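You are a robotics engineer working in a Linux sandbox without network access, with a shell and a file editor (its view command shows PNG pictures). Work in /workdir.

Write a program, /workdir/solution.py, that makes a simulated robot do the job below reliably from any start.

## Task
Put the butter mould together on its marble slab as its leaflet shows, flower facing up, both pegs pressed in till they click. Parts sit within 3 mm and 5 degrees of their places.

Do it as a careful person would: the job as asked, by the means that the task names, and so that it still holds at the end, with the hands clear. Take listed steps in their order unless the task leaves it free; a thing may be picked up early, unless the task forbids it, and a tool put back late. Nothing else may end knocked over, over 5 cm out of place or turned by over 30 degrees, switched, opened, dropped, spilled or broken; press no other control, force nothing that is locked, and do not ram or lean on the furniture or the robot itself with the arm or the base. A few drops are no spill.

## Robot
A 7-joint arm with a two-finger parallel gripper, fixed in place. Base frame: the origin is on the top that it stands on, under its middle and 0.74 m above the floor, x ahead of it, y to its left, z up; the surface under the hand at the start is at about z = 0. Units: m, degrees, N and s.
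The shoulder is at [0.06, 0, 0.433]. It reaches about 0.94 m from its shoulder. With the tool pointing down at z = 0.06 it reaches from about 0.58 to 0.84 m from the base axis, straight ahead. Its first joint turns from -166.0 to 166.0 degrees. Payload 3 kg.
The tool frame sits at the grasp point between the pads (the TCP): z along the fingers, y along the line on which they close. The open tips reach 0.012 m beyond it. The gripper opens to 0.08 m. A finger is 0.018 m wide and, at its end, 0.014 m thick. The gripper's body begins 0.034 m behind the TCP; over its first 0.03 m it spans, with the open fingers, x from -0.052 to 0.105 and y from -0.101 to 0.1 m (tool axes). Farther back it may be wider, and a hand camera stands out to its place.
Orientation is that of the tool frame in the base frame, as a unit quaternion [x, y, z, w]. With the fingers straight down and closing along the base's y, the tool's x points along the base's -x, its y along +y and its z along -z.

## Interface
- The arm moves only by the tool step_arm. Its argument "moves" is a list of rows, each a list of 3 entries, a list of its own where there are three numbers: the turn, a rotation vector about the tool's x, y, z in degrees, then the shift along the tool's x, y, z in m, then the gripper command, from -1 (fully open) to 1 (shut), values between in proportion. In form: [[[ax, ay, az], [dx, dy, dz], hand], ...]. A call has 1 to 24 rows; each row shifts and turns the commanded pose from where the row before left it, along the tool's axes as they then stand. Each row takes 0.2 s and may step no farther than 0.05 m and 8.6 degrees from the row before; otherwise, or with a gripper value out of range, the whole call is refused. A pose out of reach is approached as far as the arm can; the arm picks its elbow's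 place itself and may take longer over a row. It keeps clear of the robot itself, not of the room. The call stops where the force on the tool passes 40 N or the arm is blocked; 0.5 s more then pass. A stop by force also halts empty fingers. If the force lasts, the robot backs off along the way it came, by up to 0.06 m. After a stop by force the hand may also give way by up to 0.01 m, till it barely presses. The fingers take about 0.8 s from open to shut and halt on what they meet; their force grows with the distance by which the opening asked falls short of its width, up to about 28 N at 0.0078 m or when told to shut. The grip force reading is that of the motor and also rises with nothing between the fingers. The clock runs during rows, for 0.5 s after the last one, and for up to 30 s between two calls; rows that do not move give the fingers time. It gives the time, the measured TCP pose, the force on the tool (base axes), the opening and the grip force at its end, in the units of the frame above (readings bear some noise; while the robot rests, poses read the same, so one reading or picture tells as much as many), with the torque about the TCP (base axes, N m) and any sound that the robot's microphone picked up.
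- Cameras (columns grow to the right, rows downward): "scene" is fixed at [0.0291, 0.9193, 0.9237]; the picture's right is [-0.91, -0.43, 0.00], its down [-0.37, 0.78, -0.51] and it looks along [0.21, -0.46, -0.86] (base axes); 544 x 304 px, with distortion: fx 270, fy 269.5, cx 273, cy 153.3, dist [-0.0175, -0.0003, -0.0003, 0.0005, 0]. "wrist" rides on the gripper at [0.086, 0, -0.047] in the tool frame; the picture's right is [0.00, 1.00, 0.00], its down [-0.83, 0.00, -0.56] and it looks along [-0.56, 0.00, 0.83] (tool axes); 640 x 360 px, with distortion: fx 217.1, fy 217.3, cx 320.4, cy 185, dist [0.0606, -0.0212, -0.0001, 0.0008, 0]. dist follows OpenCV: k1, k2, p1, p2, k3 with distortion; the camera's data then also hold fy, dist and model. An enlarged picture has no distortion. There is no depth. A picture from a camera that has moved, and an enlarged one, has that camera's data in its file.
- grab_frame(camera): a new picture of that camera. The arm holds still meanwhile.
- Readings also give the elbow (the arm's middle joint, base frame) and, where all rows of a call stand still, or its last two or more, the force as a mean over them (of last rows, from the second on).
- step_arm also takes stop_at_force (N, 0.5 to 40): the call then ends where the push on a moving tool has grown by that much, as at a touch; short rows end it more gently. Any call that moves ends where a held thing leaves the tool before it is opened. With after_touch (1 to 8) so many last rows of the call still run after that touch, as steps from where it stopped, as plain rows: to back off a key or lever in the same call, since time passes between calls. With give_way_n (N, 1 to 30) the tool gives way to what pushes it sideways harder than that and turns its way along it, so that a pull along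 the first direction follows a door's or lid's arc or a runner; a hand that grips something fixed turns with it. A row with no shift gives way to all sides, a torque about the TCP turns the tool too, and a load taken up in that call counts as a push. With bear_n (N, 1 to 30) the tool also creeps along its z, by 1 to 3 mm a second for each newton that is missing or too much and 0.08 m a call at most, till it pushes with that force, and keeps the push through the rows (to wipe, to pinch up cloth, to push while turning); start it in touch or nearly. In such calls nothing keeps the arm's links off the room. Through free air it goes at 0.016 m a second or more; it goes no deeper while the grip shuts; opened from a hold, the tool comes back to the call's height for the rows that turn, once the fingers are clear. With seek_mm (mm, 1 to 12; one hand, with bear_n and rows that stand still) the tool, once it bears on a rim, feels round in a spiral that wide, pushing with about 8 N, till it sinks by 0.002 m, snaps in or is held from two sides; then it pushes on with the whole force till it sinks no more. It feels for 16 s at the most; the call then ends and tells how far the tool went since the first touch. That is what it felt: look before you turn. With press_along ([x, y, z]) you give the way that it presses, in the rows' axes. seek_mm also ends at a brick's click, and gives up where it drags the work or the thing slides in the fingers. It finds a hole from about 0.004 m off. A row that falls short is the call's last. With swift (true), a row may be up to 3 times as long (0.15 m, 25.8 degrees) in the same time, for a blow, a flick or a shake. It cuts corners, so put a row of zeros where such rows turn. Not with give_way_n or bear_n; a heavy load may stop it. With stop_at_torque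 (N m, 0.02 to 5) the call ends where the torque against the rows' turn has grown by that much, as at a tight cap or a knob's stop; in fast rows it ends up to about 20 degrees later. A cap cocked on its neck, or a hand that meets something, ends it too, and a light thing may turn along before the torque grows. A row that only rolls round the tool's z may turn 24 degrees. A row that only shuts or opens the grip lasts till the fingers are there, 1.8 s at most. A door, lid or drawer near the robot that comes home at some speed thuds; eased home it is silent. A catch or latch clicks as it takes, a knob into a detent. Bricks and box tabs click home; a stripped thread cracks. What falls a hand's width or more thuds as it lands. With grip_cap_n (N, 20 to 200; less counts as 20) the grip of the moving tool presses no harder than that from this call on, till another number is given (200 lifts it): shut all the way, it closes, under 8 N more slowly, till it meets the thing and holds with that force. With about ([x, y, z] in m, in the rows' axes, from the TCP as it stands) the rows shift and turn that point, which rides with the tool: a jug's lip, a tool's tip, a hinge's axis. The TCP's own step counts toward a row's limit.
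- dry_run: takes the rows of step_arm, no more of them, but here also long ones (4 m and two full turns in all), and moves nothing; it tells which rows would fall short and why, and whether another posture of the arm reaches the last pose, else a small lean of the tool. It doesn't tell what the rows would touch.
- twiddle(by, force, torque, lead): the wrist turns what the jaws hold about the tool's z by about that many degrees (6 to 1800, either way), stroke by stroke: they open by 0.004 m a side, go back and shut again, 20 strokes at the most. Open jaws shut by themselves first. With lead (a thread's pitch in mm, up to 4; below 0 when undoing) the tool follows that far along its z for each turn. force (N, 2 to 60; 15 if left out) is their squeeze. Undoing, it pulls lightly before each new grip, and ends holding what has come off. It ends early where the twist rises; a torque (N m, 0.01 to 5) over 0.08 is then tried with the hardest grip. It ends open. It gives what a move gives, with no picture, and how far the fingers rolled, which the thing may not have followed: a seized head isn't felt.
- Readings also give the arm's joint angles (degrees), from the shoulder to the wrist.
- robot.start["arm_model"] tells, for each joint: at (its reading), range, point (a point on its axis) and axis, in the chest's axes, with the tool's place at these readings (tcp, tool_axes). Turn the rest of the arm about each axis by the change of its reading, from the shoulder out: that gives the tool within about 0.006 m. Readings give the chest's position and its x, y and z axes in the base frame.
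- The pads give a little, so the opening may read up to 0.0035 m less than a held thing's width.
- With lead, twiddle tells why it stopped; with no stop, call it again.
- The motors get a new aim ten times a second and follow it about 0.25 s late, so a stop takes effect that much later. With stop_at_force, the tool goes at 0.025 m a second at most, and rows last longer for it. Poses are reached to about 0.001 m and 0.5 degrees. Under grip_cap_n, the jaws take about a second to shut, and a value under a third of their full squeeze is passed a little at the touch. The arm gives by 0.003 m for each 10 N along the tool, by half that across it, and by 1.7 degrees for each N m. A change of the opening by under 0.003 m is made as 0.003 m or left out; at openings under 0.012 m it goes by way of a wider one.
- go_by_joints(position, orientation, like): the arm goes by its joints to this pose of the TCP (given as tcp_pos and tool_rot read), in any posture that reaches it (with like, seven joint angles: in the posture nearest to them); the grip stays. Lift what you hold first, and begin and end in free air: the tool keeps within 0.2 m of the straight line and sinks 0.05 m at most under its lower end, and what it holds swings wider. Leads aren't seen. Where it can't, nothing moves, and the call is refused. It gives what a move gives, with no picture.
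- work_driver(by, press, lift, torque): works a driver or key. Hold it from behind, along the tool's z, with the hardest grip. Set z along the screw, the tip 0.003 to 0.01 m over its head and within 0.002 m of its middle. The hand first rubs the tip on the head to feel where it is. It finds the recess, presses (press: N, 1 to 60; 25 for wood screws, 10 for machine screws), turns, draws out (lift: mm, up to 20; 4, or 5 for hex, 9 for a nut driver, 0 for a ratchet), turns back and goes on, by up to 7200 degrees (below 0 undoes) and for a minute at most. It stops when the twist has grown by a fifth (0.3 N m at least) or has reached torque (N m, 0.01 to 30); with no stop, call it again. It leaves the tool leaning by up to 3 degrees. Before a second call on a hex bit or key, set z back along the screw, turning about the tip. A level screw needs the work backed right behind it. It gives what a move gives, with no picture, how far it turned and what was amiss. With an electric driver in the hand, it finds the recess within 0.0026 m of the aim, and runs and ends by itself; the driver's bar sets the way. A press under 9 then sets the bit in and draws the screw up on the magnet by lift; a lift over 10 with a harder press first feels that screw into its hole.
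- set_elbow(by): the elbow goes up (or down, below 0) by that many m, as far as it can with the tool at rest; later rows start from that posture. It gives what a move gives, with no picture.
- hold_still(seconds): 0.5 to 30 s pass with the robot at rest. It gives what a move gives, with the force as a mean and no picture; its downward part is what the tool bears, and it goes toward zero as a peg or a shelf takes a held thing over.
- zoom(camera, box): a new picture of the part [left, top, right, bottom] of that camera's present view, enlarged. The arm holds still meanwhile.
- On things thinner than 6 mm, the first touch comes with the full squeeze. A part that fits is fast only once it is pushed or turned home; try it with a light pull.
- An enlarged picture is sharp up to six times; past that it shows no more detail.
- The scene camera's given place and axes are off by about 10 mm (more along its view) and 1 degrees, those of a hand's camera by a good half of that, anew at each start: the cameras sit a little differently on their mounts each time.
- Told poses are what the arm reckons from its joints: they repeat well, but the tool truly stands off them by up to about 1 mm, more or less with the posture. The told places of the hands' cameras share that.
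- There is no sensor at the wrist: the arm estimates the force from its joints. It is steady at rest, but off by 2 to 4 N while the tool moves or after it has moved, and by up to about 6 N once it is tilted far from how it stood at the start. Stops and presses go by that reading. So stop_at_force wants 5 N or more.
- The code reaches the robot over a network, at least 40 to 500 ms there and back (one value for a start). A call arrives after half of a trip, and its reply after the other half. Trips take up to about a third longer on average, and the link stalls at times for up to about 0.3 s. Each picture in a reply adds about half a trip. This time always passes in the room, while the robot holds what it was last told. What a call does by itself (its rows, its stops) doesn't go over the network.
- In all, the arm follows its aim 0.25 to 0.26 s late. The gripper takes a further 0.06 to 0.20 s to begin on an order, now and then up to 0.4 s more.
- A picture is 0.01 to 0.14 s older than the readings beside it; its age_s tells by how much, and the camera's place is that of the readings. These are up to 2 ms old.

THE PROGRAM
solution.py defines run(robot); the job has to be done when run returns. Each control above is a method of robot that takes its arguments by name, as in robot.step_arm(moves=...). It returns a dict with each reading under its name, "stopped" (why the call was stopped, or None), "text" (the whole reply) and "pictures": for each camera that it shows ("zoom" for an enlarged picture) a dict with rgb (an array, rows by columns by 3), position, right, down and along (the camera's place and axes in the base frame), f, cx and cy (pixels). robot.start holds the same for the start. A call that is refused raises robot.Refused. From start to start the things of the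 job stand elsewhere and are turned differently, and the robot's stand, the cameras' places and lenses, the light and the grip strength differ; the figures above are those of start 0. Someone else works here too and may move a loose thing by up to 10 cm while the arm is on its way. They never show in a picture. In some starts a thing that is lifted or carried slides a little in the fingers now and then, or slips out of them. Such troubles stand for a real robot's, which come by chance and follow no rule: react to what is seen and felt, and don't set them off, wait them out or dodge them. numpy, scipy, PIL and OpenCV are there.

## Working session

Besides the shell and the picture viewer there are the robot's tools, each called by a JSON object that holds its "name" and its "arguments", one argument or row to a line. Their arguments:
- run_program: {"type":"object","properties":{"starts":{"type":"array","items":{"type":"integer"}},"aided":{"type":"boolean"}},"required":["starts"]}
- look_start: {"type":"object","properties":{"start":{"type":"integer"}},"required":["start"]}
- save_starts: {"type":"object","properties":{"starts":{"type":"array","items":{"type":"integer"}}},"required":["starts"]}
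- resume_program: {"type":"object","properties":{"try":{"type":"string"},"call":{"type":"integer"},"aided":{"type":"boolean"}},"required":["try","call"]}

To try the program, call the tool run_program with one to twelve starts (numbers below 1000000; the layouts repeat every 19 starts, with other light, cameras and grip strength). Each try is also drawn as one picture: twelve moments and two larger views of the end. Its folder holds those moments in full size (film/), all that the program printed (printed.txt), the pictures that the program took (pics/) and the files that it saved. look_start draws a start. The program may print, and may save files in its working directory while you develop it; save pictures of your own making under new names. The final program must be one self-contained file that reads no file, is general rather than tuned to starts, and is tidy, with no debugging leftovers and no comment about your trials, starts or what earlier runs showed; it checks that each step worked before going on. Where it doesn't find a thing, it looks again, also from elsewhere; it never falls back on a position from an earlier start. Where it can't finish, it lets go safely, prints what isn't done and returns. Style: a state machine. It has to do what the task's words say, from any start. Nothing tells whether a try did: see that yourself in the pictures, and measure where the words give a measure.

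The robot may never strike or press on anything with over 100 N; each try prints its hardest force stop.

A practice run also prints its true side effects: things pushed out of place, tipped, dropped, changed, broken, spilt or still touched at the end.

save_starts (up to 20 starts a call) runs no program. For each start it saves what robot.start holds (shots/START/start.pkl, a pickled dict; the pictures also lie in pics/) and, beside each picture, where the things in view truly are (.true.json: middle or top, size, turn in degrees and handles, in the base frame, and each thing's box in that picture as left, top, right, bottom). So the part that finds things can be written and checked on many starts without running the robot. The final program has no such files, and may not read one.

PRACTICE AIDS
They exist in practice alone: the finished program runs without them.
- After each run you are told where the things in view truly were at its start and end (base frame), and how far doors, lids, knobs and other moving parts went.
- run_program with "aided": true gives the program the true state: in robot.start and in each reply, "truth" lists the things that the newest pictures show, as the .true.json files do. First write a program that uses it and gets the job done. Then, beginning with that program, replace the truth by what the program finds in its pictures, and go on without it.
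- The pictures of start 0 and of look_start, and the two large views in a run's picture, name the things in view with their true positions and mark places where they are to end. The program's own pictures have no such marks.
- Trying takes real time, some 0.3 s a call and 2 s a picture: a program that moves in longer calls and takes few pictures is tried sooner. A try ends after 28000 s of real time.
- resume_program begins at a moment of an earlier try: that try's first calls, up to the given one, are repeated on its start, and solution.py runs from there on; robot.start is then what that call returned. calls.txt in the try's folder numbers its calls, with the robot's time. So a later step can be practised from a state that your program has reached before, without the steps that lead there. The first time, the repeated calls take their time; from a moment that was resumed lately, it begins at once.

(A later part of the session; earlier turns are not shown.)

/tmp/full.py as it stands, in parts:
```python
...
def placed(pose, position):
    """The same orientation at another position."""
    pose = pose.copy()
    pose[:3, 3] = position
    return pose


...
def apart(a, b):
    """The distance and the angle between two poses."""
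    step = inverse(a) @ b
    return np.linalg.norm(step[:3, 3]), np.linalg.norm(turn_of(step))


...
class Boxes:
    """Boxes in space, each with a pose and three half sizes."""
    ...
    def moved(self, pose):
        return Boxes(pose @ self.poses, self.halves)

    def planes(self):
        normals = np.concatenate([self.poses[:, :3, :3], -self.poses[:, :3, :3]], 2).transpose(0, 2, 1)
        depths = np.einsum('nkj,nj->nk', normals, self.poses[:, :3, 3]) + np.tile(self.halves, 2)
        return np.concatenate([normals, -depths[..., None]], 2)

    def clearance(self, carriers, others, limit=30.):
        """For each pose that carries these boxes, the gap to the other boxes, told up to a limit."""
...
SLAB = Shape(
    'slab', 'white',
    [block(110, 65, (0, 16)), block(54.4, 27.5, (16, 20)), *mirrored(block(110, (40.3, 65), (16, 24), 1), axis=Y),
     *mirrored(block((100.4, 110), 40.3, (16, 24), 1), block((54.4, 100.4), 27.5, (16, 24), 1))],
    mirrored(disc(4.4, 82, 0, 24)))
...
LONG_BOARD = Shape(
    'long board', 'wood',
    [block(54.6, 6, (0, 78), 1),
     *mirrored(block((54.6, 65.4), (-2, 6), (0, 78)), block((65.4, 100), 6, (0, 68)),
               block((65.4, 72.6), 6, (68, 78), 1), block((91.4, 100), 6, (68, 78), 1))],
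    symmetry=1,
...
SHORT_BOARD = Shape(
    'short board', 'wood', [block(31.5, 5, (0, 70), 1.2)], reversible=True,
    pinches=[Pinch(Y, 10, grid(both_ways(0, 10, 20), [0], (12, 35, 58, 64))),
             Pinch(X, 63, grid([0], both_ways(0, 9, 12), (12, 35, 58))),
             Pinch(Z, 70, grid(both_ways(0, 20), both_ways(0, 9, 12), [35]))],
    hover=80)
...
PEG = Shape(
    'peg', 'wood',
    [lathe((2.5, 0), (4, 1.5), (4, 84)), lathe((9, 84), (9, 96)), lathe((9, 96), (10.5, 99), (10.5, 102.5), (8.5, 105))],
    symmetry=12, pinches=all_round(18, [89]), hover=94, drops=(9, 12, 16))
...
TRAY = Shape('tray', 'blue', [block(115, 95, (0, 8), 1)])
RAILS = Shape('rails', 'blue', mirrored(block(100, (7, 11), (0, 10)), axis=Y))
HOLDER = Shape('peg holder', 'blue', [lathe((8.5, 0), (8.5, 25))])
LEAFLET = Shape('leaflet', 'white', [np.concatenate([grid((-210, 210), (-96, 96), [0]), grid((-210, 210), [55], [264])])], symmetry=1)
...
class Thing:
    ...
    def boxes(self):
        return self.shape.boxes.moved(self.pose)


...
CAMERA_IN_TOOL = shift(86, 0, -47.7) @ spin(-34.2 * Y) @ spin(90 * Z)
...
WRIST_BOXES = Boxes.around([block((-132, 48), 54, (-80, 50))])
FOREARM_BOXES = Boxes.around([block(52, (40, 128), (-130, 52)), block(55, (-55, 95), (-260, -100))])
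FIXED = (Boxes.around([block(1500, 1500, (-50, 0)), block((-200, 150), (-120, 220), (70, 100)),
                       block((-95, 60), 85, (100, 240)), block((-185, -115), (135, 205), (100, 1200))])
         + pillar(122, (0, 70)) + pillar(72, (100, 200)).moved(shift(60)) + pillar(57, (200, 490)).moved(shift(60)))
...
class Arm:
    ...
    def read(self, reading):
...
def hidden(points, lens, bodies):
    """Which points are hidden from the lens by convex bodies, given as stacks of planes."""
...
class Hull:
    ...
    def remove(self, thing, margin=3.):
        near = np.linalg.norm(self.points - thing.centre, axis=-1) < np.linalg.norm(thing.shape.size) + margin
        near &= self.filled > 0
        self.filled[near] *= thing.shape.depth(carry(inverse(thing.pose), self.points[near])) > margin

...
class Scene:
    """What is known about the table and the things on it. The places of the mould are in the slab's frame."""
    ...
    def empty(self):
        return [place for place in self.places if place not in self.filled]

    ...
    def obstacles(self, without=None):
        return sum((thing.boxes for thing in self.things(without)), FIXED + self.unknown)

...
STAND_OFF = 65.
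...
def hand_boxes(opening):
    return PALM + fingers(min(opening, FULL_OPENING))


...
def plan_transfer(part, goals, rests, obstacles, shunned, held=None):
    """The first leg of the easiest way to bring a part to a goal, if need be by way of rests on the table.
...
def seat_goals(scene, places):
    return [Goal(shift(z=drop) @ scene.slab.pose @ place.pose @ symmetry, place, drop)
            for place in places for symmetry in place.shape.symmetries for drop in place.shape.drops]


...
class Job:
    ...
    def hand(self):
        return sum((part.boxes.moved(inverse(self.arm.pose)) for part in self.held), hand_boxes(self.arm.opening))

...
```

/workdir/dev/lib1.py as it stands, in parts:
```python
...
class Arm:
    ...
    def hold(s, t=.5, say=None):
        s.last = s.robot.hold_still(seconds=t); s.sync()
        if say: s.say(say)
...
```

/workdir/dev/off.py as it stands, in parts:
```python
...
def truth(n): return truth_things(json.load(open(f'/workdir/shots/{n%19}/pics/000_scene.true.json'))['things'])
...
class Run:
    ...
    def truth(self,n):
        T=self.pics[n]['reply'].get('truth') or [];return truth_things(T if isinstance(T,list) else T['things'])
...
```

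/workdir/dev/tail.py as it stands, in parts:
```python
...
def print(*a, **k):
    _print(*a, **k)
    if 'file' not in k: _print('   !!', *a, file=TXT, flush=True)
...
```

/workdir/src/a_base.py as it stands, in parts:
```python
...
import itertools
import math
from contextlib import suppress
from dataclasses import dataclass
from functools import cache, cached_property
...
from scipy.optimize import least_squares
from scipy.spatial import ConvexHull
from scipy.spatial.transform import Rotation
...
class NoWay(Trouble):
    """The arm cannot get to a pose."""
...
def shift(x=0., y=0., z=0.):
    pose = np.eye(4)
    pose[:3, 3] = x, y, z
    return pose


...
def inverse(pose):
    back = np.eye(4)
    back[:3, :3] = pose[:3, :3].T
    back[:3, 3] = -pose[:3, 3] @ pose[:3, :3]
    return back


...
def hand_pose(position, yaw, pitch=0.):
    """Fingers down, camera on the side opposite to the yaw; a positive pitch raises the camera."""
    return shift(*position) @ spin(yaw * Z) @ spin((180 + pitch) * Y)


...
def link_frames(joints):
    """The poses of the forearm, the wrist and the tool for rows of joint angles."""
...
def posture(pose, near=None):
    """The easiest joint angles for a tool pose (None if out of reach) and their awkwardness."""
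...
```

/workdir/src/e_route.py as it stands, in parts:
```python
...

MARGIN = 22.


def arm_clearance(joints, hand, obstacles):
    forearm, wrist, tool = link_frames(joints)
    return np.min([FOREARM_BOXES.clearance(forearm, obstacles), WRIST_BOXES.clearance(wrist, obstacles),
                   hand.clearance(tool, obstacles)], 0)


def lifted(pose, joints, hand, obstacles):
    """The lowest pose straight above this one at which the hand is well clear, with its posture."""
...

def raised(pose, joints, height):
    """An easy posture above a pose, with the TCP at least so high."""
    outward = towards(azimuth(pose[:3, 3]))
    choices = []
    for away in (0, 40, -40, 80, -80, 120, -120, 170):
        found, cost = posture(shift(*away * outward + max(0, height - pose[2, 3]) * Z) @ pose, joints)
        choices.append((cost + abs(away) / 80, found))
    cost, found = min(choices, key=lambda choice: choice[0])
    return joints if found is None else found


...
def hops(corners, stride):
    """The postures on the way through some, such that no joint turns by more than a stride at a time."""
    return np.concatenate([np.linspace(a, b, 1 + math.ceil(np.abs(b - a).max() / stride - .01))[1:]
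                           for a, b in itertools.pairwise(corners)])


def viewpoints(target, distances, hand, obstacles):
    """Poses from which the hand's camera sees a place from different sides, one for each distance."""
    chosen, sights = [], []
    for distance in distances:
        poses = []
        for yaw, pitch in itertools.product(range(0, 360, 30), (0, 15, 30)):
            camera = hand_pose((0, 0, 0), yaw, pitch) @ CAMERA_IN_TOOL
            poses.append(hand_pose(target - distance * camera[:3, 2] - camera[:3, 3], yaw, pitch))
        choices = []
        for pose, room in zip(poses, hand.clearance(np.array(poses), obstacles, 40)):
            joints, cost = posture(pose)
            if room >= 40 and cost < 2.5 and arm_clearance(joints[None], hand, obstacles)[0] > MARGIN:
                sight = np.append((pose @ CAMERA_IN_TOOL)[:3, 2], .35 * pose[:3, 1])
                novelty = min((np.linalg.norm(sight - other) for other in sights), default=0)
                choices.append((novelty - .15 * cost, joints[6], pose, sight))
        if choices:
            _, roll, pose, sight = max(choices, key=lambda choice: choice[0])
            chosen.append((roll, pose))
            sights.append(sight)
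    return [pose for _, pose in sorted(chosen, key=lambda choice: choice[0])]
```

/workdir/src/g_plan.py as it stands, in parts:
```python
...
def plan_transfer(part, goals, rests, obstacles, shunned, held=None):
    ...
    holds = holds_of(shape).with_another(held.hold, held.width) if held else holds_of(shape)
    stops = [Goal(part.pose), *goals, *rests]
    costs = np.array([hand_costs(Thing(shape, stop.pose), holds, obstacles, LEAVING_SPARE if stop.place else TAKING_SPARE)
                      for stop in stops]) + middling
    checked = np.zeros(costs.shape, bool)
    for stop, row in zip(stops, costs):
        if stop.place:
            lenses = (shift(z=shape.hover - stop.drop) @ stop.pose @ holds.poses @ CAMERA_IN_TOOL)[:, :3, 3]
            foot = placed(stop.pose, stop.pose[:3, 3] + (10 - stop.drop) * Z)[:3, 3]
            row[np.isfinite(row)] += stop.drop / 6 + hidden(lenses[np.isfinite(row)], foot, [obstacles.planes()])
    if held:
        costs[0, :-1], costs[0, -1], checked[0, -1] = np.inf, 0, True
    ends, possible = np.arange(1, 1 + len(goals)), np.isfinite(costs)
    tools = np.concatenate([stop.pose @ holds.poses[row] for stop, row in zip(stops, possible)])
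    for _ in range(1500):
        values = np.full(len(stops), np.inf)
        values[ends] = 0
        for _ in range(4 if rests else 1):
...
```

```bash
cd /workdir; python - <<'E'
s=open('src/e_route.py').read()
a=s.index('def raised('); b=s.index('def viewpoints')
s=s[:a]+'''def hops(corners, strides):
    """The postures on the way through some, such that no joint turns by more than its stride at a time."""
    return np.concatenate([np.linspace(a, b, 1 + math.ceil((np.abs(b - a) / strides).max()))[1:]
                           for a, b in itertools.pairwise(corners)])


def route(first, last, hand, obstacles, random):
    """The postures of a short, low and clear way from one posture of the arm to another.

    It is the shortest path through postures strewn round the direct way; each leg is checked when it is needed.
    """
    ends = np.array([first, last])
    tips, at_ends = link_frames(ends)[2][:, :3, 3], arm_clearance(ends, hand, obstacles)

    def clear(joints):
        away = np.linalg.norm(link_frames(joints)[2][:, None, :3, 3] - tips, axis=2)
        return arm_clearance(joints, hand, obstacles) >= np.minimum(MARGIN, (at_ends - 2 + .2 * away).min(1))

    @cache
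    def passable(a, b):
        return clear(hops(nodes[[a, b]], 2.5)).all()

    strewn = first + np.clip(random.uniform(-.2, 1.2, (260, 1)), 0, 1) * (last - first)
    strewn += random.uniform(.1, 1.6, (260, 1)) * random.normal((0, -16, 0, 0, 0, 0, 0), (12, 14, 6, 14, 12, 16, 16), (260, 7))
    strewn = np.clip(strewn, np.minimum(EASY_LOW, ends.min(0)), np.maximum(EASY_HIGH, ends.max(0)))
    nodes = np.concatenate([ends, strewn[clear(strewn)]])
    heights = link_frames(nodes)[2][:, 2, 3]
    costs = np.linalg.norm((nodes[:, None] - nodes) * (1, 1.5, 1, 1.5, .7, .7, .5), axis=2) + 12 + (heights[:, None] + heights) / 25
    for _ in range(400):
        before, way = dijkstra(costs, indices=1, return_predecessors=True)[1], [0]
        while before[way[-1]] >= 0:
            way.append(before[way[-1]])
        if way[-1] != 1:
            break
        blocked = [(a, b) for a, b in itertools.pairwise(way) if not passable(min(a, b), max(a, b))]
        if not blocked:
            return hops(nodes[way], (60, 45, 60, 45, 70, 70, 150))
        for a, b in blocked:
            costs[a, b] = costs[b, a] = np.inf
    raise NoWay('there is no clear way for the arm')


'''+s[b:]
s=s.replace("MARGIN = 22.\n","MARGIN = 22.\nEASY_LOW, EASY_HIGH = np.array([(-150, -40, -40, 45, -140, 8, -195), (150, 80, 40, 165, 140, 140, 105)])\n")
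a=s.index('def viewpoints')
s=s[:a]+'''def viewpoints(target, distances, joints, hand, obstacles):
    """Poses from which the hand's camera sees a place from different sides, one for each distance."""
    chosen, sights = [], []
    for distance in distances:
        poses = []
        for yaw, pitch in itertools.product(range(0, 360, 30), (0, 15, 30)):
            camera = hand_pose((0, 0, 0), yaw, pitch) @ CAMERA_IN_TOOL
            poses.append(hand_pose(target - distance * camera[:3, 2] - camera[:3, 3], yaw, pitch))
        choices = []
        for pose, room in zip(poses, hand.clearance(np.array(poses), obstacles, 40)):
            there, cost = posture(pose) if room >= 40 else (None, np.inf)
            if cost < 2.5 and arm_clearance(there[None], hand, obstacles)[0] > MARGIN:
                sight = np.append((pose @ CAMERA_IN_TOOL)[:3, 2], .35 * pose[:3, 1])
                novelty = min((np.linalg.norm(sight - other) for other in sights), default=0)
                choices.append((min(novelty, .8) - .2 * cost - np.abs(there - joints).max() / 500, there, pose, sight))
        if choices:
            _, joints, pose, sight = max(choices, key=lambda choice: choice[0])
            chosen.append(pose)
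            sights.append(sight)
    return chosen
'''
open('src/e_route.py','w').write(s)
s=open('src/a_base.py').read()
s=s.replace("from scipy.spatial import ConvexHull","from scipy.sparse.csgraph import dijkstra\nfrom scipy.spatial import ConvexHull").replace("import math\n","import math\nimport time\n")
open('src/a_base.py','w').write(s)
E
cd dev; cat > u5.py <<'E'
from off import *
def scene(n):
    T=truth(n);sc=Scene();sc.slab=[t for t in T if t.shape is SLAB][0]
    sc.loose=[t for t in T if t.shape.pinches];sc.fixtures=[t for t in T if t.shape in(TRAY,LEAFLET)]
    for t in sc.loose:
        st={PEG:HOLDER,LONG_BOARD:RAILS,SHORT_BOARD:RAILS}.get(t.shape)
        if st: sc.fixtures.append(Thing(st,t.pose))
    sc.unknown=Boxes(np.zeros((0,4,4)),np.zeros((0,3)))
    return sc
if __name__=='__main__':
  rnd=np.random.default_rng(0)
  for n in (range(19) if len(sys.argv)<2 else map(int,sys.argv[1:])):
    sc=scene(n);out=[];here=hand_pose((400,100,350),14,0);q=posture(here)[0];cpu=0
    def go(goal,hand,start=None):
        global q,here,cpu
        t0=time.time();ob=sc.obstacles();q=lifted(here,q,hand,ob)[1];last=lifted(goal,posture(goal)[0],hand,ob)[1]
        try: H=route(q,last,hand,ob,rnd);r='%d^%d'%(len(H),link_frames(np.vstack([q,hops([q,*H],3)]))[2][:,2,3].max())
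        except NoWay: r='NOWAY'
        cpu=max(cpu,time.time()-t0);here=goal;q=posture(goal)[0];return r
    while sc.empty:
        shape=sc.empty[0].shape;places=[p for p in sc.empty if p.shape is shape]
        P=[plan_transfer(t,seat_goals(sc,places),[],sc.obstacles(t),[]) for t in sc.loose if t.shape is shape]
        P=[p for p in P if p]
        if not P:
            out.append(shape.name[:5]+' NONE');sc.loose.remove([t for t in sc.loose if t.shape is shape][0]);sc.filled.append(places[0]);continue
        p=min(P,key=lambda p:p.cost)
        a=go(p.part.pose@p.hold@shift(z=-STAND_OFF),hand_boxes(p.width+22));here=p.part.pose@p.hold;q=posture(here,q)[0];sc.loose.remove(p.part)
        b=go(shift(z=shape.hover+15-p.goal.drop)@p.goal.pose@p.hold,hand_boxes(p.width)+shape.boxes.moved(inverse(p.hold)))
        here=p.goal.pose@p.hold@shift(z=-STAND_OFF);q=posture(here,q)[0]
        out.append('%s%.0f %s %s'%(shape.name[:2],p.cost,a,b));sc.filled.append(p.goal.place)
    print(n,'%.1fs'%cpu,'|'.join(out))
E
python u5.py
```

```text
0 1.8s fl2 3^350 1^85|lo0 2^138 3^264|lo0 2^146 3^371|sh0 2^146 2^186|sh1 2^147 3^213|yo2 2^151 2^165|yo3 3^175 NOWAY|pe2 1^170 2^221|pe2 2^178 2^214|pl0 2^179 2^231
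1 1.5s flowe NONE|lo1 2^350 2^126|lo2 2^147 NOWAY|sh1 2^147 3^202|sh2 2^146 3^187|yo3 4^187 4^206|yo5 4^189 4^225|pe3 3^173 2^213|pe4 2^233 2^213|pl2 1^170 2^227
2 0.7s fl2 3^350 2^92|lo0 2^138 3^259|lo0 1^146 3^238|sh0 2^146 2^195|sh1 2^146 3^222|yo3 3^177 2^176|yo3 2^173 2^185|pe2 2^173 2^218|pe2 2^178 2^214|pl0 1^179 3^241
3 1.9s fl4 4^350 NOWAY|lo0 2^139 2^274|lo1 1^146 NOWAY|sh1 2^146 3^183|sh1 2^147 2^191|yo2 3^146 4^235|yo4 4^173 NOWAY|pe3 2^192 2^214|pe3 4^178 2^218|pl1 2^175 2^232
4 1.7s fl4 4^350 3^181|lo1 2^139 2^224|lo1 1^146 2^231|sh0 2^146 2^177|sh2 1^146 2^185|yo2 3^154 NOWAY|yo4 2^173 NOWAY|pe2 2^173 3^213|pe4 2^178 2^214|pl1 1^178 2^231
5 1.2s fl4 4^350 4^173|lo0 2^139 3^188|lo1 1^147 3^187|sh0 2^147 3^192|sh1 1^147 2^195|yo3 2^151 4^180|yo4 2^173 NOWAY|pe2 2^190 3^213|pe4 2^179 2^214|pl1 1^175 2^231
6 0.8s fl2 3^350 2^88|lo0 3^138 3^183|lo1 2^146 2^315|sh0 2^146 3^178|sh1 2^146 2^176|yo2 2^152 4^162|yo3 2^173 3^177|pe2 2^173 2^214|pe2 1^178 2^214|pl0 2^179 2^231
7 1.0s fl3 4^350 3^95|lo1 2^139 2^154|lo0 2^146 3^363|sh0 2^147 2^176|sh1 1^146 2^188|yo2 3^159 4^211|yo3 3^173 3^171|pe2 2^184 3^214|pe3 1^179 3^240|pl1 2^181 2^230
8 1.4s fl4 4^350 3^139|lo0 2^139 3^339|lo0 2^147 3^241|sh0 2^147 3^179|sh0 2^146 2^177|yo3 3^151 3^153|yo3 3^173 4^171|pe2 2^173 2^213|pe3 1^179 2^214|pl0 1^179 2^231
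9 1.5s fl2 4^350 4^97|lo0 2^139 3^189|lo1 1^146 NOWAY|sh1 2^146 4^181|sh1 2^147 2^186|yo2 2^143 2^188|yo4 3^173 4^151|pe3 2^173 3^219|pe4 2^178 2^226|pl2 2^175 2^249
10 1.4s fl4 2^350 2^121|lo0 2^139 3^194|lo1 2^146 3^181|sh0 2^147 2^182|sh1 1^146 2^195|yo2 2^155 4^198|yo3 3^173 NOWAY|pe2 2^189 3^213|pe4 2^179 2^214|pl1 1^178 2^248
11 1.4s fl3 3^350 2^95|lo0 2^138 3^321|lo0 2^146 2^269|sh0 2^147 3^183|sh0 2^147 2^176|yo3 3^147 4^178|yo3 3^173 NOWAY|pe2 2^173 2^214|pe3 1^179 2^214|pl0 2^179 2^240
12 1.4s fl3 3^350 3^95|lo0 2^138 2^342|lo1 3^147 3^232|sh0 2^146 2^177|sh1 1^147 3^191|yo2 2^146 3^181|yo3 3^173 3^152|pe2 2^182 3^213|pe4 2^179 2^226|pl1 2^182 2^233
13 1.3s fl3 4^350 3^180|lo0 2^139 2^260|lo1 1^147 3^251|sh1 2^146 3^179|sh1 1^147 3^190|yo2 3^146 3^175|yo2 3^175 2^202|pe3 1^170 3^216|pe3 2^178 2^213|pl1 2^175 2^237
14 1.5s fl4 4^350 3^131|lo0 2^138 3^197|lo0 2^147 NOWAY|sh0 2^147 2^187|sh0 2^147 2^179|yo3 3^154 NOWAY|yo3 3^174 NOWAY|pe2 2^174 3^235|pe3 3^179 2^213|pl0 1^179 3^232
15 1.8s fl3 4^350 NOWAY|lo1 2^139 2^249|lo1 2^147 NOWAY|sh0 2^146 2^180|sh2 1^147 3^188|yo2 3^147 2^207|yo4 2^173 NOWAY|pe2 2^173 3^214|pe5 2^179 3^240|pl2 3^179 2^231
16 1.7s fl4 4^350 3^102|lo0 2^139 3^217|lo1 1^146 NOWAY|sh0 2^146 3^186|sh1 1^146 3^192|yo2 3^163 2^173|yo3 2^173 NOWAY|pe2 2^187 2^213|pe4 1^179 3^213|pl0 2^185 2^231
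17 1.3s fl1 3^350 1^85|lo0 2^139 3^298|lo0 2^146 3^242|sh0 2^146 3^178|sh1 2^146 2^182|yo2 2^149 3^151|yo3 3^173 4^217|pe2 2^173 2^213|pe2 1^178 2^214|pl0 1^179 2^236
18 1.8s fl6 3^350 2^147|lo2 2^138 3^218|lo2 2^146 NOWAY|sh1 2^146 2^187|sh2 1^143 3^184|yo3 3^149 NOWAY|yo4 4^184 NOWAY|pe3 2^173 3^228|pe5 2^179 4^247|pl2 3^178 3^242
```

```bash
cd /workdir/dev; python - <<'E'
s=open('u5.py').read()
s=s.replace("except NoWay: r='NOWAY'","""except NoWay:
            r='NOWAY'
            for j in (q,last):
                F=link_frames(j[None]);print('    ',j.round(),F[2][0][:3,3].round(),[B.clearance(f,o)[0].round() for B,f in zip((FOREARM_BOXES,WRIST_BOXES,hand),F) for o in (FIXED,ob)])""")
open('u5.py','w').write(s)
E
python u5.py 0 3 4 14 18
```

```text
     [ -4.  31.  -1. 167. -37. -16. 100.] [319.  58.  71.] [np.float64(30.0), np.float64(30.0), np.float64(30.0), np.float64(30.0), np.float64(30.0), np.float64(25.0)]
     [ 78.  33.  -4. 119. -17.  28. -84.] [227. 563. 150.] [np.float64(30.0), np.float64(30.0), np.float64(30.0), np.float64(30.0), np.float64(30.0), np.float64(25.0)]
0 1.7s fl2 3^350 1^85|lo0 2^138 3^264|lo0 2^146 3^371|sh0 2^146 2^186|sh1 2^147 3^213|yo2 2^151 2^165|yo3 3^175 NOWAY|pe2 1^170 2^221|pe2 2^178 2^214|pl0 2^179 2^231
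     [-71.  30. -20. 165. -72. -18. -64.] [ 147. -221.   85.] [np.float64(14.0), np.float64(14.0), np.float64(30.0), np.float64(30.0), np.float64(28.0), np.float64(24.0)]
     [ 14.  29.  -9. 163.  35.  -5. 100.] [343. -54.  73.] [np.float64(30.0), np.float64(30.0), np.float64(30.0), np.float64(30.0), np.float64(30.0), np.float64(30.0)]
     [  7.  32.  -0. 129.   1.  19. -40.] [583.  59. 114.] [np.float64(30.0), np.float64(30.0), np.float64(30.0), np.float64(30.0), np.float64(30.0), np.float64(30.0)]
     [  4.  15.   4. 165.  99.  -1.  36.] [298. -57. 127.] [np.float64(30.0), np.float64(30.0), np.float64(30.0), np.float64(30.0), np.float64(30.0), np.float64(27.0)]
3 2.0s fl4 4^350 NOWAY|lo0 2^139 3^219|lo1 1^146 NOWAY|sh1 2^146 3^181|sh1 2^147 2^191|yo2 3^146 4^217|yo4 4^173 4^151|pe3 2^192 2^214|pe3 4^178 2^214|pl1 2^175 2^234
     [-68.  22. -20. 166. -47. -10.   2.] [ 124. -282.  101.] [np.float64(30.0), np.float64(30.0), np.float64(30.0), np.float64(30.0), np.float64(30.0), np.float64(26.0)]
     [  31.   17.  -55.  164. -113.  -15. -144.] [289. -26. 152.] [np.float64(30.0), np.float64(30.0), np.float64(30.0), np.float64(30.0), np.float64(30.0), np.float64(25.0)]
4 1.5s fl4 3^350 3^158|lo1 2^139 2^207|lo1 1^146 3^194|sh0 2^146 2^176|sh2 1^146 2^186|yo2 3^161 4^197|yo4 2^173 NOWAY|pe2 2^173 3^214|pe4 2^178 2^214|pl1 1^178 2^231
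     [  44.   42.   15.  110.  -20.   30. -192.] [368. 530. 114.] [np.float64(30.0), np.float64(30.0), np.float64(30.0), np.float64(30.0), np.float64(30.0), np.float64(30.0)]
     [  51.   16.   -0.  163.    0.    2. -124.] [277. 269. 127.] [np.float64(30.0), np.float64(30.0), np.float64(30.0), np.float64(30.0), np.float64(30.0), np.float64(27.0)]
14 0.9s fl4 3^350 3^113|lo0 2^145 3^199|lo0 2^147 NOWAY|sh0 2^147 2^177|sh0 2^147 2^179|yo3 3^180 4^198|yo3 3^174 4^217|pe2 2^174 3^245|pe3 3^179 2^219|pl0 1^179 2^230
     [ 15.  22.  -0. 152.   1.   6. -38.] [450. 102. 114.] [np.float64(30.0), np.float64(30.0), np.float64(30.0), np.float64(30.0), np.float64(30.0), np.float64(30.0)]
     [ -41.   15.    1.  166. -126.    0.  -38.] [251. -67. 127.] [np.float64(30.0), np.float64(30.0), np.float64(30.0), np.float64(30.0), np.float64(30.0), np.float64(27.0)]
     [-63.  23. -12. 166.  44.   1. -70.] [  45. -269.   91.] [np.float64(30.0), np.float64(30.0), np.float64(30.0), np.float64(30.0), np.float64(30.0), np.float64(22.0)]
     [-73.   7.  42. 167. -50.  18. -16.] [ 325. -116.  152.] [np.float64(30.0), np.float64(30.0), np.float64(30.0), np.float64(30.0), np.float64(30.0), np.float64(25.0)]
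     [-103.   29.   -0.  164.   -0.  -13.  -58.] [ -10. -299.   71.] [np.float64(30.0), np.float64(30.0), np.float64(30.0), np.float64(30.0), np.float64(30.0), np.float64(27.0)]
     [  22.   10.  -30.  166. -137.   -7.  -84.] [246.  28. 152.] [np.float64(30.0), np.float64(30.0), np.float64(30.0), np.float64(30.0), np.float64(30.0), np.float64(25.0)]
18 1.6s fl6 4^350 2^147|lo2 2^138 3^190|lo2 2^146 NOWAY|sh1 2^146 2^187|sh2 1^143 3^181|yo3 3^152 NOWAY|yo4 4^181 NOWAY|pe3 2^173 3^214|pe5 2^179 3^234|pl2 4^178 3^237
```

```bash
cd /workdir; python - <<'E'
s=open('src/e_route.py').read()
s=s.replace('''        for a, b in blocked:
            costs[a, b] = costs[b, a] = np.inf
''','''        for a, b in blocked:
            costs[a, b] = costs[b, a] = np.inf
            costs[[a, b]] += 12 * (np.array([[a], [b]]) > 1)
''')
s=s.replace("It is the shortest path through postures strewn round the direct way; each leg is checked when it is needed.","It is the shortest path through postures strewn round the direct way. A leg is checked only when it is\n    needed, and the postures at the ends of a blocked leg become less attractive.")
open('src/e_route.py','w').write(s)
E
cd dev; python u5.py | cut -c1-200
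```

```text
0 0.9s fl2 3^350 1^85|lo0 2^138 3^264|lo0 2^146 3^371|sh0 2^146 2^186|sh1 2^147 3^213|yo2 2^151 2^165|yo3 3^175 3^263|pe2 1^170 2^221|pe2 2^178 2^214|pl0 2^179 2^231
     [ 65.  24.   0. 147.  -1.   9. -22.] [242. 396. 114.] [np.float64(30.0), np.float64(30.0), np.float64(30.0), np.float64(30.0), np.float64(30.0), np.float64(30.0)]
     [  17.   14.    1.  166. -123.    0.   48.] [219. 131. 127.] [np.float64(30.0), np.float64(30.0), np.float64(30.0), np.float64(30.0), np.float64(30.0), np.float64(27.0)]
1 1.4s flowe NONE|lo1 2^350 2^126|lo2 2^147 NOWAY|sh1 2^147 3^202|sh2 2^146 3^187|yo3 4^187 4^190|yo5 4^189 4^185|pe3 3^173 2^213|pe4 2^233 2^213|pl2 1^170 2^227
2 0.4s fl2 3^350 2^92|lo0 2^138 3^259|lo0 1^146 3^291|sh0 2^146 2^195|sh1 2^146 3^222|yo3 3^177 2^176|yo3 2^173 2^185|pe2 2^173 2^218|pe2 2^178 2^214|pl0 1^179 2^286
     [-71.  30. -20. 165. -72. -18. -64.] [ 147. -221.   85.] [np.float64(14.0), np.float64(14.0), np.float64(30.0), np.float64(30.0), np.float64(28.0), np.float64(24.0)]
     [ 14.  29.  -9. 163.  35.  -5. 100.] [343. -54.  73.] [np.float64(30.0), np.float64(30.0), np.float64(30.0), np.float64(30.0), np.float64(30.0), np.float64(30.0)]
3 1.8s fl4 4^350 NOWAY|lo0 2^139 2^274|lo1 1^146 4^214|sh1 2^146 3^183|sh1 2^147 2^191|yo2 3^146 4^237|yo4 4^173 4^161|pe3 2^192 2^214|pe3 4^178 2^218|pl1 2^175 2^232
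4 1.0s fl4 4^350 3^181|lo1 2^139 2^224|lo1 1^146 2^231|sh0 2^146 2^177|sh2 1^146 2^185|yo2 3^154 3^248|yo4 2^173 4^178|pe2 2^173 3^213|pe4 2^178 2^214|pl1 1^178 2^231
     [  9.  21. -17. 167.  56.   6. -64.] [ 280. -120.  101.] [np.float64(30.0), np.float64(30.0), np.float64(30.0), np.float64(30.0), np.float64(30.0), np.float64(23.0)]
     [108.  12. -73. 171.  50.  22. -18.] [296.  93. 152.] [np.float64(30.0), np.float64(30.0), np.float64(30.0), np.float64(30.0), np.float64(30.0), np.float64(25.0)]
5 1.2s fl4 4^350 4^173|lo0 2^139 2^379|lo1 1^147 3^187|sh0 2^147 3^192|sh1 1^147 2^195|yo3 2^151 3^249|yo4 2^173 NOWAY|pe2 2^190 3^213|pe4 2^179 2^214|pl1 1^175 2^231
6 0.7s fl2 3^350 2^88|lo0 3^138 3^413|lo1 2^146 2^315|sh0 2^146 3^178|sh1 2^146 2^176|yo2 2^152 2^228|yo3 2^173 3^177|pe2 2^173 2^214|pe2 1^178 2^214|pl0 2^179 2^231
7 0.8s fl3 4^350 3^95|lo1 2^139 2^154|lo0 2^146 3^363|sh0 2^147 2^176|sh1 1^146 2^188|yo2 3^159 4^211|yo3 3^173 3^171|pe2 2^184 3^214|pe3 1^179 3^240|pl1 2^181 2^230
8 0.7s fl4 4^350 3^139|lo0 2^139 3^339|lo0 2^147 2^417|sh0 2^147 3^179|sh0 2^146 2^177|yo3 3^151 3^153|yo3 3^173 4^171|pe2 2^173 2^213|pe3 1^179 2^214|pl0 1^179 2^231
9 0.8s fl2 4^350 3^197|lo0 2^139 2^242|lo1 1^146 3^307|sh1 2^146 4^181|sh1 2^147 2^186|yo2 2^143 2^188|yo4 3^173 3^229|pe3 2^173 3^219|pe4 2^178 2^226|pl2 2^175 2^249
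10 1.0s fl4 2^350 2^121|lo0 2^139 2^318|lo1 2^146 3^181|sh0 2^147 2^182|sh1 1^146 2^195|yo2 2^155 4^244|yo3 3^173 4^191|pe2 2^189 3^213|pe4 2^179 2^214|pl1 1^178 2^248
     [  43.   30.  -15.  157.  132.   10. -102.] [280.  30.  71.] [np.float64(30.0), np.float64(30.0), np.float64(30.0), np.float64(30.0), np.float64(24.0), np.float64(24.0)]
     [  64.   25.   -1.  133.    1.   22. -122.] [296. 458. 152.] [np.float64(30.0), np.float64(30.0), np.float64(30.0), np.float64(30.0), np.float64(30.0), np.float64(25.0)]
11 1.5s fl3 3^350 2^95|lo0 2^138 3^321|lo0 2^146 2^269|sh0 2^147 3^183|sh0 2^147 2^176|yo3 3^147 4^218|yo3 3^173 NOWAY|pe2 2^173 2^214|pe3 1^179 2^214|pl0 2^179 2^240
12 0.8s fl3 3^350 3^95|lo0 2^138 2^342|lo1 3^147 3^232|sh0 2^146 2^177|sh1 1^147 3^191|yo2 2^146 3^181|yo3 3^173 4^154|pe2 2^182 3^213|pe4 2^179 2^226|pl1 2^182 2^233
13 0.6s fl3 4^350 3^180|lo0 2^139 2^260|lo1 1^147 3^251|sh1 2^146 3^179|sh1 1^147 3^190|yo2 3^146 3^175|yo2 3^175 2^202|pe3 1^170 3^216|pe3 2^178 2^213|pl1 2^175 2^237
     [ 11.  23.  -8. 166.  59.   3. -62.] [295. -68.  91.] [np.float64(30.0), np.float64(30.0), np.float64(30.0), np.float64(30.0), np.float64(30.0), np.float64(22.0)]
     [ 49.  17.  -3. 146. -13.  26. -28.] [362. 296. 152.] [np.float64(30.0), np.float64(30.0), np.float64(30.0), np.float64(30.0), np.float64(30.0), np.float64(25.0)]
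     [ 20.  22.  -4. 166.  68.   3. -60.] [289. -19.  91.] [np.float64(30.0), np.float64(30.0), np.float64(30.0), np.float64(30.0), np.float64(30.0), np.float64(22.0)]
     [  64.   13.  -12.  165.  -51.  -11. -162.] [198. 310. 152.] [np.float64(30.0), np.float64(30.0), np.float64(30.0), np.float64(30.0), np.float64(30.0), np.float64(25.0)]
14 1.5s fl4 4^350 3^131|lo0 2^138 2^314|lo0 2^147 3^285|sh0 2^147 2^187|sh0 2^147 2^179|yo3 3^154 NOWAY|yo3 3^174 NOWAY|pe2 2^174 3^235|pe3 3^179 2^213|pl0 1^179 3^232
15 0.9s fl3 4^350 2^129|lo1 2^139 2^249|lo1 2^147 2^339|sh0 2^146 2^180|sh2 1^147 3^188|yo2 3^147 2^207|yo4 2^173 4^189|pe2 2^173 3^214|pe5 2^179 3^240|pl2 3^179 2^231
16 0.9s fl4 4^350 3^102|lo0 2^139 2^278|lo1 1^146 3^279|sh0 2^146 3^186|sh1 1^146 3^192|yo2 3^163 2^173|yo3 2^173 3^169|pe2 2^187 2^213|pe4 1^179 3^213|pl0 2^185 2^231
17 0.7s fl1 3^350 1^85|lo0 2^139 3^298|lo0 2^146 3^242|sh0 2^146 3^178|sh1 2^146 2^182|yo2 2^149 2^194|yo3 3^173 4^181|pe2 2^173 2^213|pe2 1^178 2^214|pl0 1^179 2^236
18 1.0s fl6 3^350 2^147|lo2 2^138 3^218|lo2 2^146 4^224|sh1 2^146 2^187|sh2 1^143 3^184|yo3 3^149 3^235|yo4 4^184 4^241|pe3 2^173 3^228|pe5 2^179 3^347|pl2 3^178 4^377
```

```bash
cd /workdir; python - <<'E'
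s=open('src/e_route.py').read()
a=s.index("    strewn = first +"); b=s.index("    heights = link")
s=s[:a]+'''    low, high = np.minimum(EASY_LOW, ends.min(0)), np.maximum(EASY_HIGH, ends.max(0))
    above = [postures_above(end, low, high, random) for end in ends]
    shares = random.uniform(0, 1, (160, 1))
    strewn = (1 - shares) * random.choice(above[0], 160) + shares * random.choice(above[1], 160)
    strewn += random.uniform(0, 1.5, (160, 1)) * random.normal((0, -8, 0, 0, 0, 0, 0), (10, 12, 5, 14, 10, 14, 14), (160, 7))
    strewn = np.clip(np.concatenate([*above, strewn]), low, high)
    nodes = np.concatenate([ends, strewn[clear(strewn)]])
'''+s[b:]
s=s.replace('''def route(''','''def postures_above(joints, low, high, random):
    """Postures near a given one, within limits, that raise the hand by various heights without swinging it much."""
    tool, chosen = link_frames(joints[None])[2][0], [joints]
    for rise in range(25, 250, 25):
        tries = np.clip(chosen[-1] + random.normal(0, 4, (500, 7)), low, high)
        tools = link_frames(tries)[2]
        misses = (np.linalg.norm(tools[:, :3, 3] - tool[:3, 3] - rise * Z, axis=1) + .2 * np.abs(tries - joints).sum(1)
                  + 50 * np.linalg.norm(tools[:, :3, :3] - tool[:3, :3], axis=(1, 2)))
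        chosen.append(tries[misses.argmin()])
    return np.array(chosen)


def route(''')
s=s.replace("strewn = np.clip(np.concatenate([*above, strewn]), low, high)","strewn = np.concatenate([above[0][1:], above[1][1:], np.clip(strewn, low, high)])")
s=s.replace("MARGIN = 22.","MARGIN = 20.")
open('src/e_route.py','w').write(s)
s=open('src/g_plan.py').read()
s=s.replace("row[np.isfinite(row)] += stop.drop / 6 + hidden(lenses[np.isfinite(row)], foot, [obstacles.planes()])",
"row += stop.drop / 6 + apart(part.pose, stop.pose)[1] / 180\n            row[np.isfinite(row)] += hidden(lenses[np.isfinite(row)], foot, [obstacles.planes()])")
s=s.replace("foot = placed(stop.pose, stop.pose[:3, 3] + (10 - stop.drop) * Z)[:3, 3]","foot = stop.pose[:3, 3] + (10 - stop.drop) * Z")
open('src/g_plan.py','w').write(s)
E
cd dev; python u5.py | cut -c1-200
```

```text
0 0.6s fl2 3^350 1^85|lo0 2^144 3^140|lo0 2^146 2^127|sh0 2^146 2^193|sh2 2^146 3^195|yo2 2^144 3^157|yo3 2^174 3^286|pe2 2^170 2^223|pe2 2^179 2^213|pl0 2^178 2^231
1 0.9s flowe NONE|lo1 2^350 3^131|lo2 2^147 3^157|sh2 2^147 3^204|sh2 2^146 3^195|yo3 4^197 5^210|yo5 4^247 6^258|pe4 2^173 3^219|pe5 2^181 2^214|pl2 1^170 2^228
2 0.3s fl2 3^350 2^88|lo0 2^140 2^134|lo1 2^146 2^127|sh0 2^159 2^211|sh2 2^146 3^196|yo3 3^168 2^159|yo3 3^173 3^177|pe3 2^173 2^223|pe2 3^178 2^238|pl0 1^178 2^231
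3 0.7s fl5 4^350 4^212|lo1 3^138 3^259|lo2 1^146 3^252|sh2 2^146 2^186|sh2 2^147 2^191|yo2 3^146 4^229|yo4 4^173 4^154|pe3 2^192 1^214|pe4 3^178 2^234|pl1 2^175 2^236
4 0.5s fl5 4^350 3^160|lo1 2^140 2^202|lo2 2^146 2^270|sh0 2^146 3^197|sh2 1^146 2^185|yo2 3^161 3^227|yo5 3^181 3^199|pe2 2^173 3^213|pe4 1^178 1^214|pl2 1^178 2^221
     [-38.  29.   0. 168.   0. -17. -38.] [ 280. -170.   71.] [np.float64(30.0), np.float64(30.0), np.float64(30.0), np.float64(30.0), np.float64(30.0), np.float64(23.0)]
     [ 48.   9.   1. 165.  -1.   6.  46.] [288. 257. 152.] [np.float64(30.0), np.float64(30.0), np.float64(30.0), np.float64(30.0), np.float64(30.0), np.float64(25.0)]
5 0.7s fl4 3^350 2^95|lo1 2^139 3^278|lo1 2^147 2^241|sh1 2^147 3^189|sh2 1^147 2^195|yo3 2^159 NOWAY|yo4 3^173 3^164|pe2 2^190 3^222|pe4 2^178 2^214|pl1 2^175 2^243
6 0.4s fl2 3^350 1^85|lo0 2^148 3^136|lo1 2^146 2^126|sh1 1^146 3^183|sh2 2^147 2^184|yo2 3^143 2^170|yo3 3^173 3^185|pe2 2^173 2^214|pe3 2^178 3^214|pl0 2^178 2^234
7 0.7s fl3 3^350 3^92|lo0 2^139 3^176|lo1 1^147 2^137|sh1 1^146 2^176|sh2 1^146 4^185|yo2 3^162 4^211|yo3 2^173 4^182|pe2 2^184 2^214|pe3 2^178 2^219|pl1 2^178 2^234
8 1.0s fl4 4^350 3^163|lo0 2^156 2^127|lo1 2^147 2^126|sh0 2^146 3^177|sh0 1^146 2^189|yo3 3^146 4^163|yo4 3^173 4^198|pe2 2^173 2^214|pe3 1^179 2^213|pl0 2^178 2^274
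9 0.4s fl3 4^350 3^97|lo1 3^148 3^230|lo2 1^146 3^136|sh2 2^146 3^177|sh1 2^147 3^181|yo2 1^143 2^193|yo4 2^173 2^208|pe3 2^173 2^219|pe4 3^178 2^213|pl2 2^177 2^228
     [ 18.  31.  -1. 131.   1.  18. -26.] [558. 150. 114.] [np.float64(30.0), np.float64(30.0), np.float64(30.0), np.float64(30.0), np.float64(30.0), np.float64(30.0)]
     [-21.  15.  -1. 166. -70.  -0.   6.] [342. -25. 127.] [np.float64(30.0), np.float64(30.0), np.float64(30.0), np.float64(30.0), np.float64(30.0), np.float64(27.0)]
10 1.1s fl4 2^350 2^105|lo0 2^143 3^242|lo1 1^146 NOWAY|sh1 2^147 3^177|sh2 1^147 2^195|yo2 3^170 4^197|yo3 3^173 4^192|pe2 2^189 2^222|pe4 2^178 2^240|pl1 1^175 2^226
     [  43.   30.  -15.  157.  132.   10. -102.] [280.  30.  71.] [np.float64(30.0), np.float64(30.0), np.float64(30.0), np.float64(30.0), np.float64(24.0), np.float64(24.0)]
     [ 64.  25.  -1. 133.   1.  22.  58.] [296. 458. 152.] [np.float64(30.0), np.float64(30.0), np.float64(30.0), np.float64(30.0), np.float64(30.0), np.float64(25.0)]
11 1.1s fl3 3^350 2^130|lo0 3^138 2^152|lo1 2^147 2^127|sh0 2^146 3^181|sh0 1^146 2^176|yo3 3^147 4^163|yo4 3^173 NOWAY|pe2 2^173 2^213|pe3 1^179 2^214|pl0 2^179 2^231
12 0.5s fl3 3^350 2^95|lo1 2^145 3^215|lo1 1^147 3^217|sh1 2^146 2^177|sh1 1^147 3^195|yo2 2^171 3^197|yo3 3^173 3^151|pe2 2^182 2^267|pe4 1^178 2^214|pl1 2^182 2^235
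     [-85.  24.  -0. 163.  -0.  -6. -40.] [  89. -329.   91.] [np.float64(30.0), np.float64(30.0), np.float64(30.0), np.float64(30.0), np.float64(30.0), np.float64(20.0)]
     [  4.   9. -12. 166.  19.   6.  20.] [384. -79. 152.] [np.float64(30.0), np.float64(30.0), np.float64(30.0), np.float64(30.0), np.float64(30.0), np.float64(25.0)]
13 1.2s fl4 4^350 3^197|lo1 2^139 3^256|lo1 1^147 3^212|sh1 2^146 2^196|sh2 1^147 3^191|yo2 3^155 NOWAY|yo3 3^212 2^185|pe3 1^170 3^298|pe4 2^178 2^218|pl1 2^178 2^236
     [  3.  25.  -1. 165.  57.  -1. -62.] [295. -68.  81.] [np.float64(30.0), np.float64(30.0), np.float64(30.0), np.float64(30.0), np.float64(30.0), np.float64(21.0)]
     [ 71.   9.  -5. 160.  -7.  21. -12.] [198. 310. 152.] [np.float64(30.0), np.float64(30.0), np.float64(30.0), np.float64(30.0), np.float64(30.0), np.float64(25.0)]
14 0.7s fl4 4^350 3^119|lo1 2^161 2^189|lo1 2^147 3^282|sh0 2^147 2^188|sh0 1^147 2^180|yo3 2^172 NOWAY|yo4 3^174 4^210|pe2 1^173 2^214|pe3 2^178 2^248|pl1 1^179 3^235
15 0.8s fl3 4^350 2^243|lo1 1^139 2^242|lo2 2^147 3^270|sh0 2^146 2^180|sh2 1^147 3^202|yo2 3^147 3^174|yo4 2^173 4^199|pe2 2^173 3^217|pe5 2^178 3^240|pl2 3^179 3^236
16 0.5s fl4 4^350 3^213|lo1 3^164 3^248|lo1 1^146 2^152|sh1 2^146 3^198|sh2 1^146 3^194|yo2 2^146 3^236|yo3 3^173 3^172|pe2 2^180 2^227|pe4 1^179 2^214|pl1 2^178 2^239
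17 0.5s fl1 3^350 1^85|lo0 2^139 3^127|lo1 2^146 2^126|sh0 2^146 3^180|sh1 2^146 2^182|yo2 2^171 2^151|yo3 3^173 3^210|pe2 2^173 2^229|pe3 2^178 3^225|pl1 2^178 2^239
     [-69.  26.  -8. 165.  38.  -2. -66.] [  45. -269.   81.] [np.float64(30.0), np.float64(30.0), np.float64(30.0), np.float64(30.0), np.float64(30.0), np.float64(21.0)]
     [-73.   7.  42. 167. -50.  18. -16.] [ 325. -116.  152.] [np.float64(30.0), np.float64(30.0), np.float64(30.0), np.float64(30.0), np.float64(30.0), np.float64(25.0)]
18 1.4s fl6 4^350 2^147|lo2 2^138 3^216|lo2 2^146 3^216|sh1 2^146 2^187|sh2 1^143 3^185|yo3 3^167 NOWAY|yo4 4^179 4^221|pe3 4^178 2^225|pe5 2^180 4^230|pl3 3^207 2^223
```

```bash
cd /workdir; python - <<'E'
s=open('src/e_route.py').read()
s=s.replace("np.minimum(MARGIN, (at_ends - 2 + .2 * away).min(1))","np.minimum(MARGIN, (least + .1 * away).min(1))")
s=s.replace("    tips, at_ends = link_frames(ends)[2][:, :3, 3], arm_clearance(ends, hand, obstacles)\n","    tips, at_ends = link_frames(ends)[2][:, :3, 3], arm_clearance(ends, hand, obstacles)\n    least = np.minimum(at_ends - 1.5, at_ends * .45)\n")
open('src/e_route.py','w').write(s)
E
cd dev; python u5.py | cut -c1-200
```

```text
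0 0.5s fl2 3^350 1^85|lo0 2^144 3^140|lo0 2^146 2^127|sh0 2^146 2^193|sh2 2^146 3^195|yo2 2^144 2^151|yo3 2^174 3^225|pe2 2^170 2^214|pe2 2^179 2^213|pl0 2^178 2^231
1 1.0s flowe NONE|lo1 2^350 2^126|lo2 2^147 3^157|sh2 2^147 3^194|sh2 2^146 3^195|yo3 4^197 5^210|yo5 4^247 6^258|pe4 2^173 3^219|pe5 2^181 2^214|pl2 1^170 2^228
2 0.4s fl2 3^350 2^85|lo0 2^140 2^134|lo1 2^146 2^127|sh0 2^159 2^211|sh2 2^146 3^196|yo3 3^168 2^159|yo3 3^173 3^177|pe3 2^173 2^223|pe2 3^178 2^238|pl0 1^178 2^231
3 0.5s fl5 4^350 3^212|lo1 3^138 3^259|lo2 1^146 3^252|sh2 2^146 2^186|sh2 2^147 2^191|yo2 3^146 3^193|yo4 4^173 3^151|pe3 2^192 1^214|pe4 3^178 2^234|pl1 2^175 2^236
4 0.7s fl5 4^350 3^160|lo1 2^140 2^202|lo2 2^146 2^270|sh0 2^146 3^197|sh2 1^146 2^185|yo2 3^161 3^227|yo5 2^184 3^199|pe2 2^173 3^213|pe4 1^178 1^214|pl2 1^178 2^221
5 0.7s fl4 2^350 2^95|lo1 2^139 3^278|lo1 2^147 2^241|sh1 2^147 3^189|sh2 1^147 2^195|yo3 3^162 3^218|yo4 3^173 4^170|pe2 2^190 3^222|pe4 2^178 2^214|pl1 2^175 2^243
6 0.5s fl2 3^350 1^85|lo0 2^148 3^136|lo1 2^146 2^126|sh1 1^146 3^183|sh2 2^147 2^184|yo2 3^143 2^170|yo3 3^173 3^185|pe2 2^173 2^214|pe3 2^178 2^214|pl0 2^178 2^234
7 0.7s fl3 3^350 2^88|lo0 2^139 3^176|lo1 1^147 2^137|sh1 1^146 2^176|sh2 1^146 4^185|yo2 2^169 4^211|yo3 2^173 4^182|pe2 2^184 2^226|pe3 2^178 2^213|pl1 2^178 2^234
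8 1.0s fl4 4^350 3^163|lo0 2^156 2^127|lo1 2^147 2^126|sh0 2^146 3^177|sh0 1^146 2^189|yo3 3^146 3^171|yo4 3^173 4^196|pe2 2^173 2^214|pe3 1^179 2^213|pl0 2^178 2^274
9 0.5s fl3 3^350 3^97|lo1 3^148 3^230|lo2 1^146 3^136|sh2 2^146 3^177|sh1 2^147 3^181|yo2 1^143 2^203|yo4 2^173 2^208|pe3 2^173 2^225|pe4 3^178 2^213|pl2 2^177 2^228
10 0.8s fl4 2^350 2^105|lo0 2^143 3^242|lo1 1^146 2^155|sh1 2^147 3^177|sh2 1^147 2^195|yo2 3^170 3^266|yo3 3^173 4^167|pe2 2^189 2^230|pe4 2^178 2^214|pl1 1^175 2^226
     [  43.   30.  -15.  157.  132.   10. -102.] [280.  30.  71.] [np.float64(30.0), np.float64(30.0), np.float64(30.0), np.float64(30.0), np.float64(24.0), np.float64(24.0)]
     [ 64.  25.  -1. 133.   1.  22.  58.] [296. 458. 152.] [np.float64(30.0), np.float64(30.0), np.float64(30.0), np.float64(30.0), np.float64(30.0), np.float64(25.0)]
11 1.5s fl3 2^350 2^130|lo0 3^138 2^152|lo1 2^147 2^127|sh0 2^146 3^181|sh0 1^146 2^176|yo3 3^147 4^163|yo4 3^173 NOWAY|pe2 2^173 2^213|pe3 1^179 2^214|pl0 2^179 2^231
12 0.5s fl3 3^350 2^95|lo1 2^145 3^215|lo1 1^147 3^217|sh1 2^146 2^177|sh1 1^147 3^195|yo2 2^171 3^227|yo3 3^173 2^151|pe2 2^182 3^213|pe4 1^178 2^214|pl1 2^182 2^235
13 0.7s fl4 4^350 3^197|lo1 2^139 3^256|lo1 1^147 3^212|sh1 2^146 3^202|sh2 1^147 3^191|yo2 3^155 4^281|yo3 3^212 2^185|pe3 1^170 3^260|pe4 2^178 2^213|pl1 2^178 2^236
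14 0.8s fl4 4^350 3^119|lo1 2^161 2^189|lo1 2^147 3^282|sh0 2^147 2^179|sh0 1^147 2^180|yo3 3^167 3^175|yo4 3^174 4^210|pe2 1^173 2^214|pe3 2^178 2^248|pl1 1^179 3^235
15 0.9s fl3 4^350 2^191|lo1 1^139 2^242|lo2 2^147 3^270|sh0 2^146 2^180|sh2 1^147 3^202|yo2 3^147 3^174|yo4 2^173 4^199|pe2 2^173 3^217|pe5 2^178 3^240|pl2 3^179 2^231
16 0.5s fl4 4^350 2^161|lo1 3^164 3^248|lo1 1^146 2^152|sh1 2^146 3^198|sh2 1^146 3^194|yo2 2^146 3^236|yo3 3^173 3^172|pe2 2^180 2^227|pe4 1^179 2^214|pl1 2^178 2^233
17 0.5s fl1 3^350 1^85|lo0 2^139 3^127|lo1 2^146 2^126|sh0 2^146 3^180|sh1 2^146 2^182|yo2 2^171 2^151|yo3 3^173 3^210|pe2 2^173 2^214|pe3 2^178 3^225|pl1 2^178 2^239
18 0.7s fl6 4^350 2^147|lo2 2^138 3^216|lo2 2^146 3^216|sh1 2^146 2^187|sh2 1^143 3^185|yo3 3^157 3^176|yo4 4^179 4^221|pe3 4^178 2^214|pe5 2^180 4^230|pl3 3^207 2^223
```

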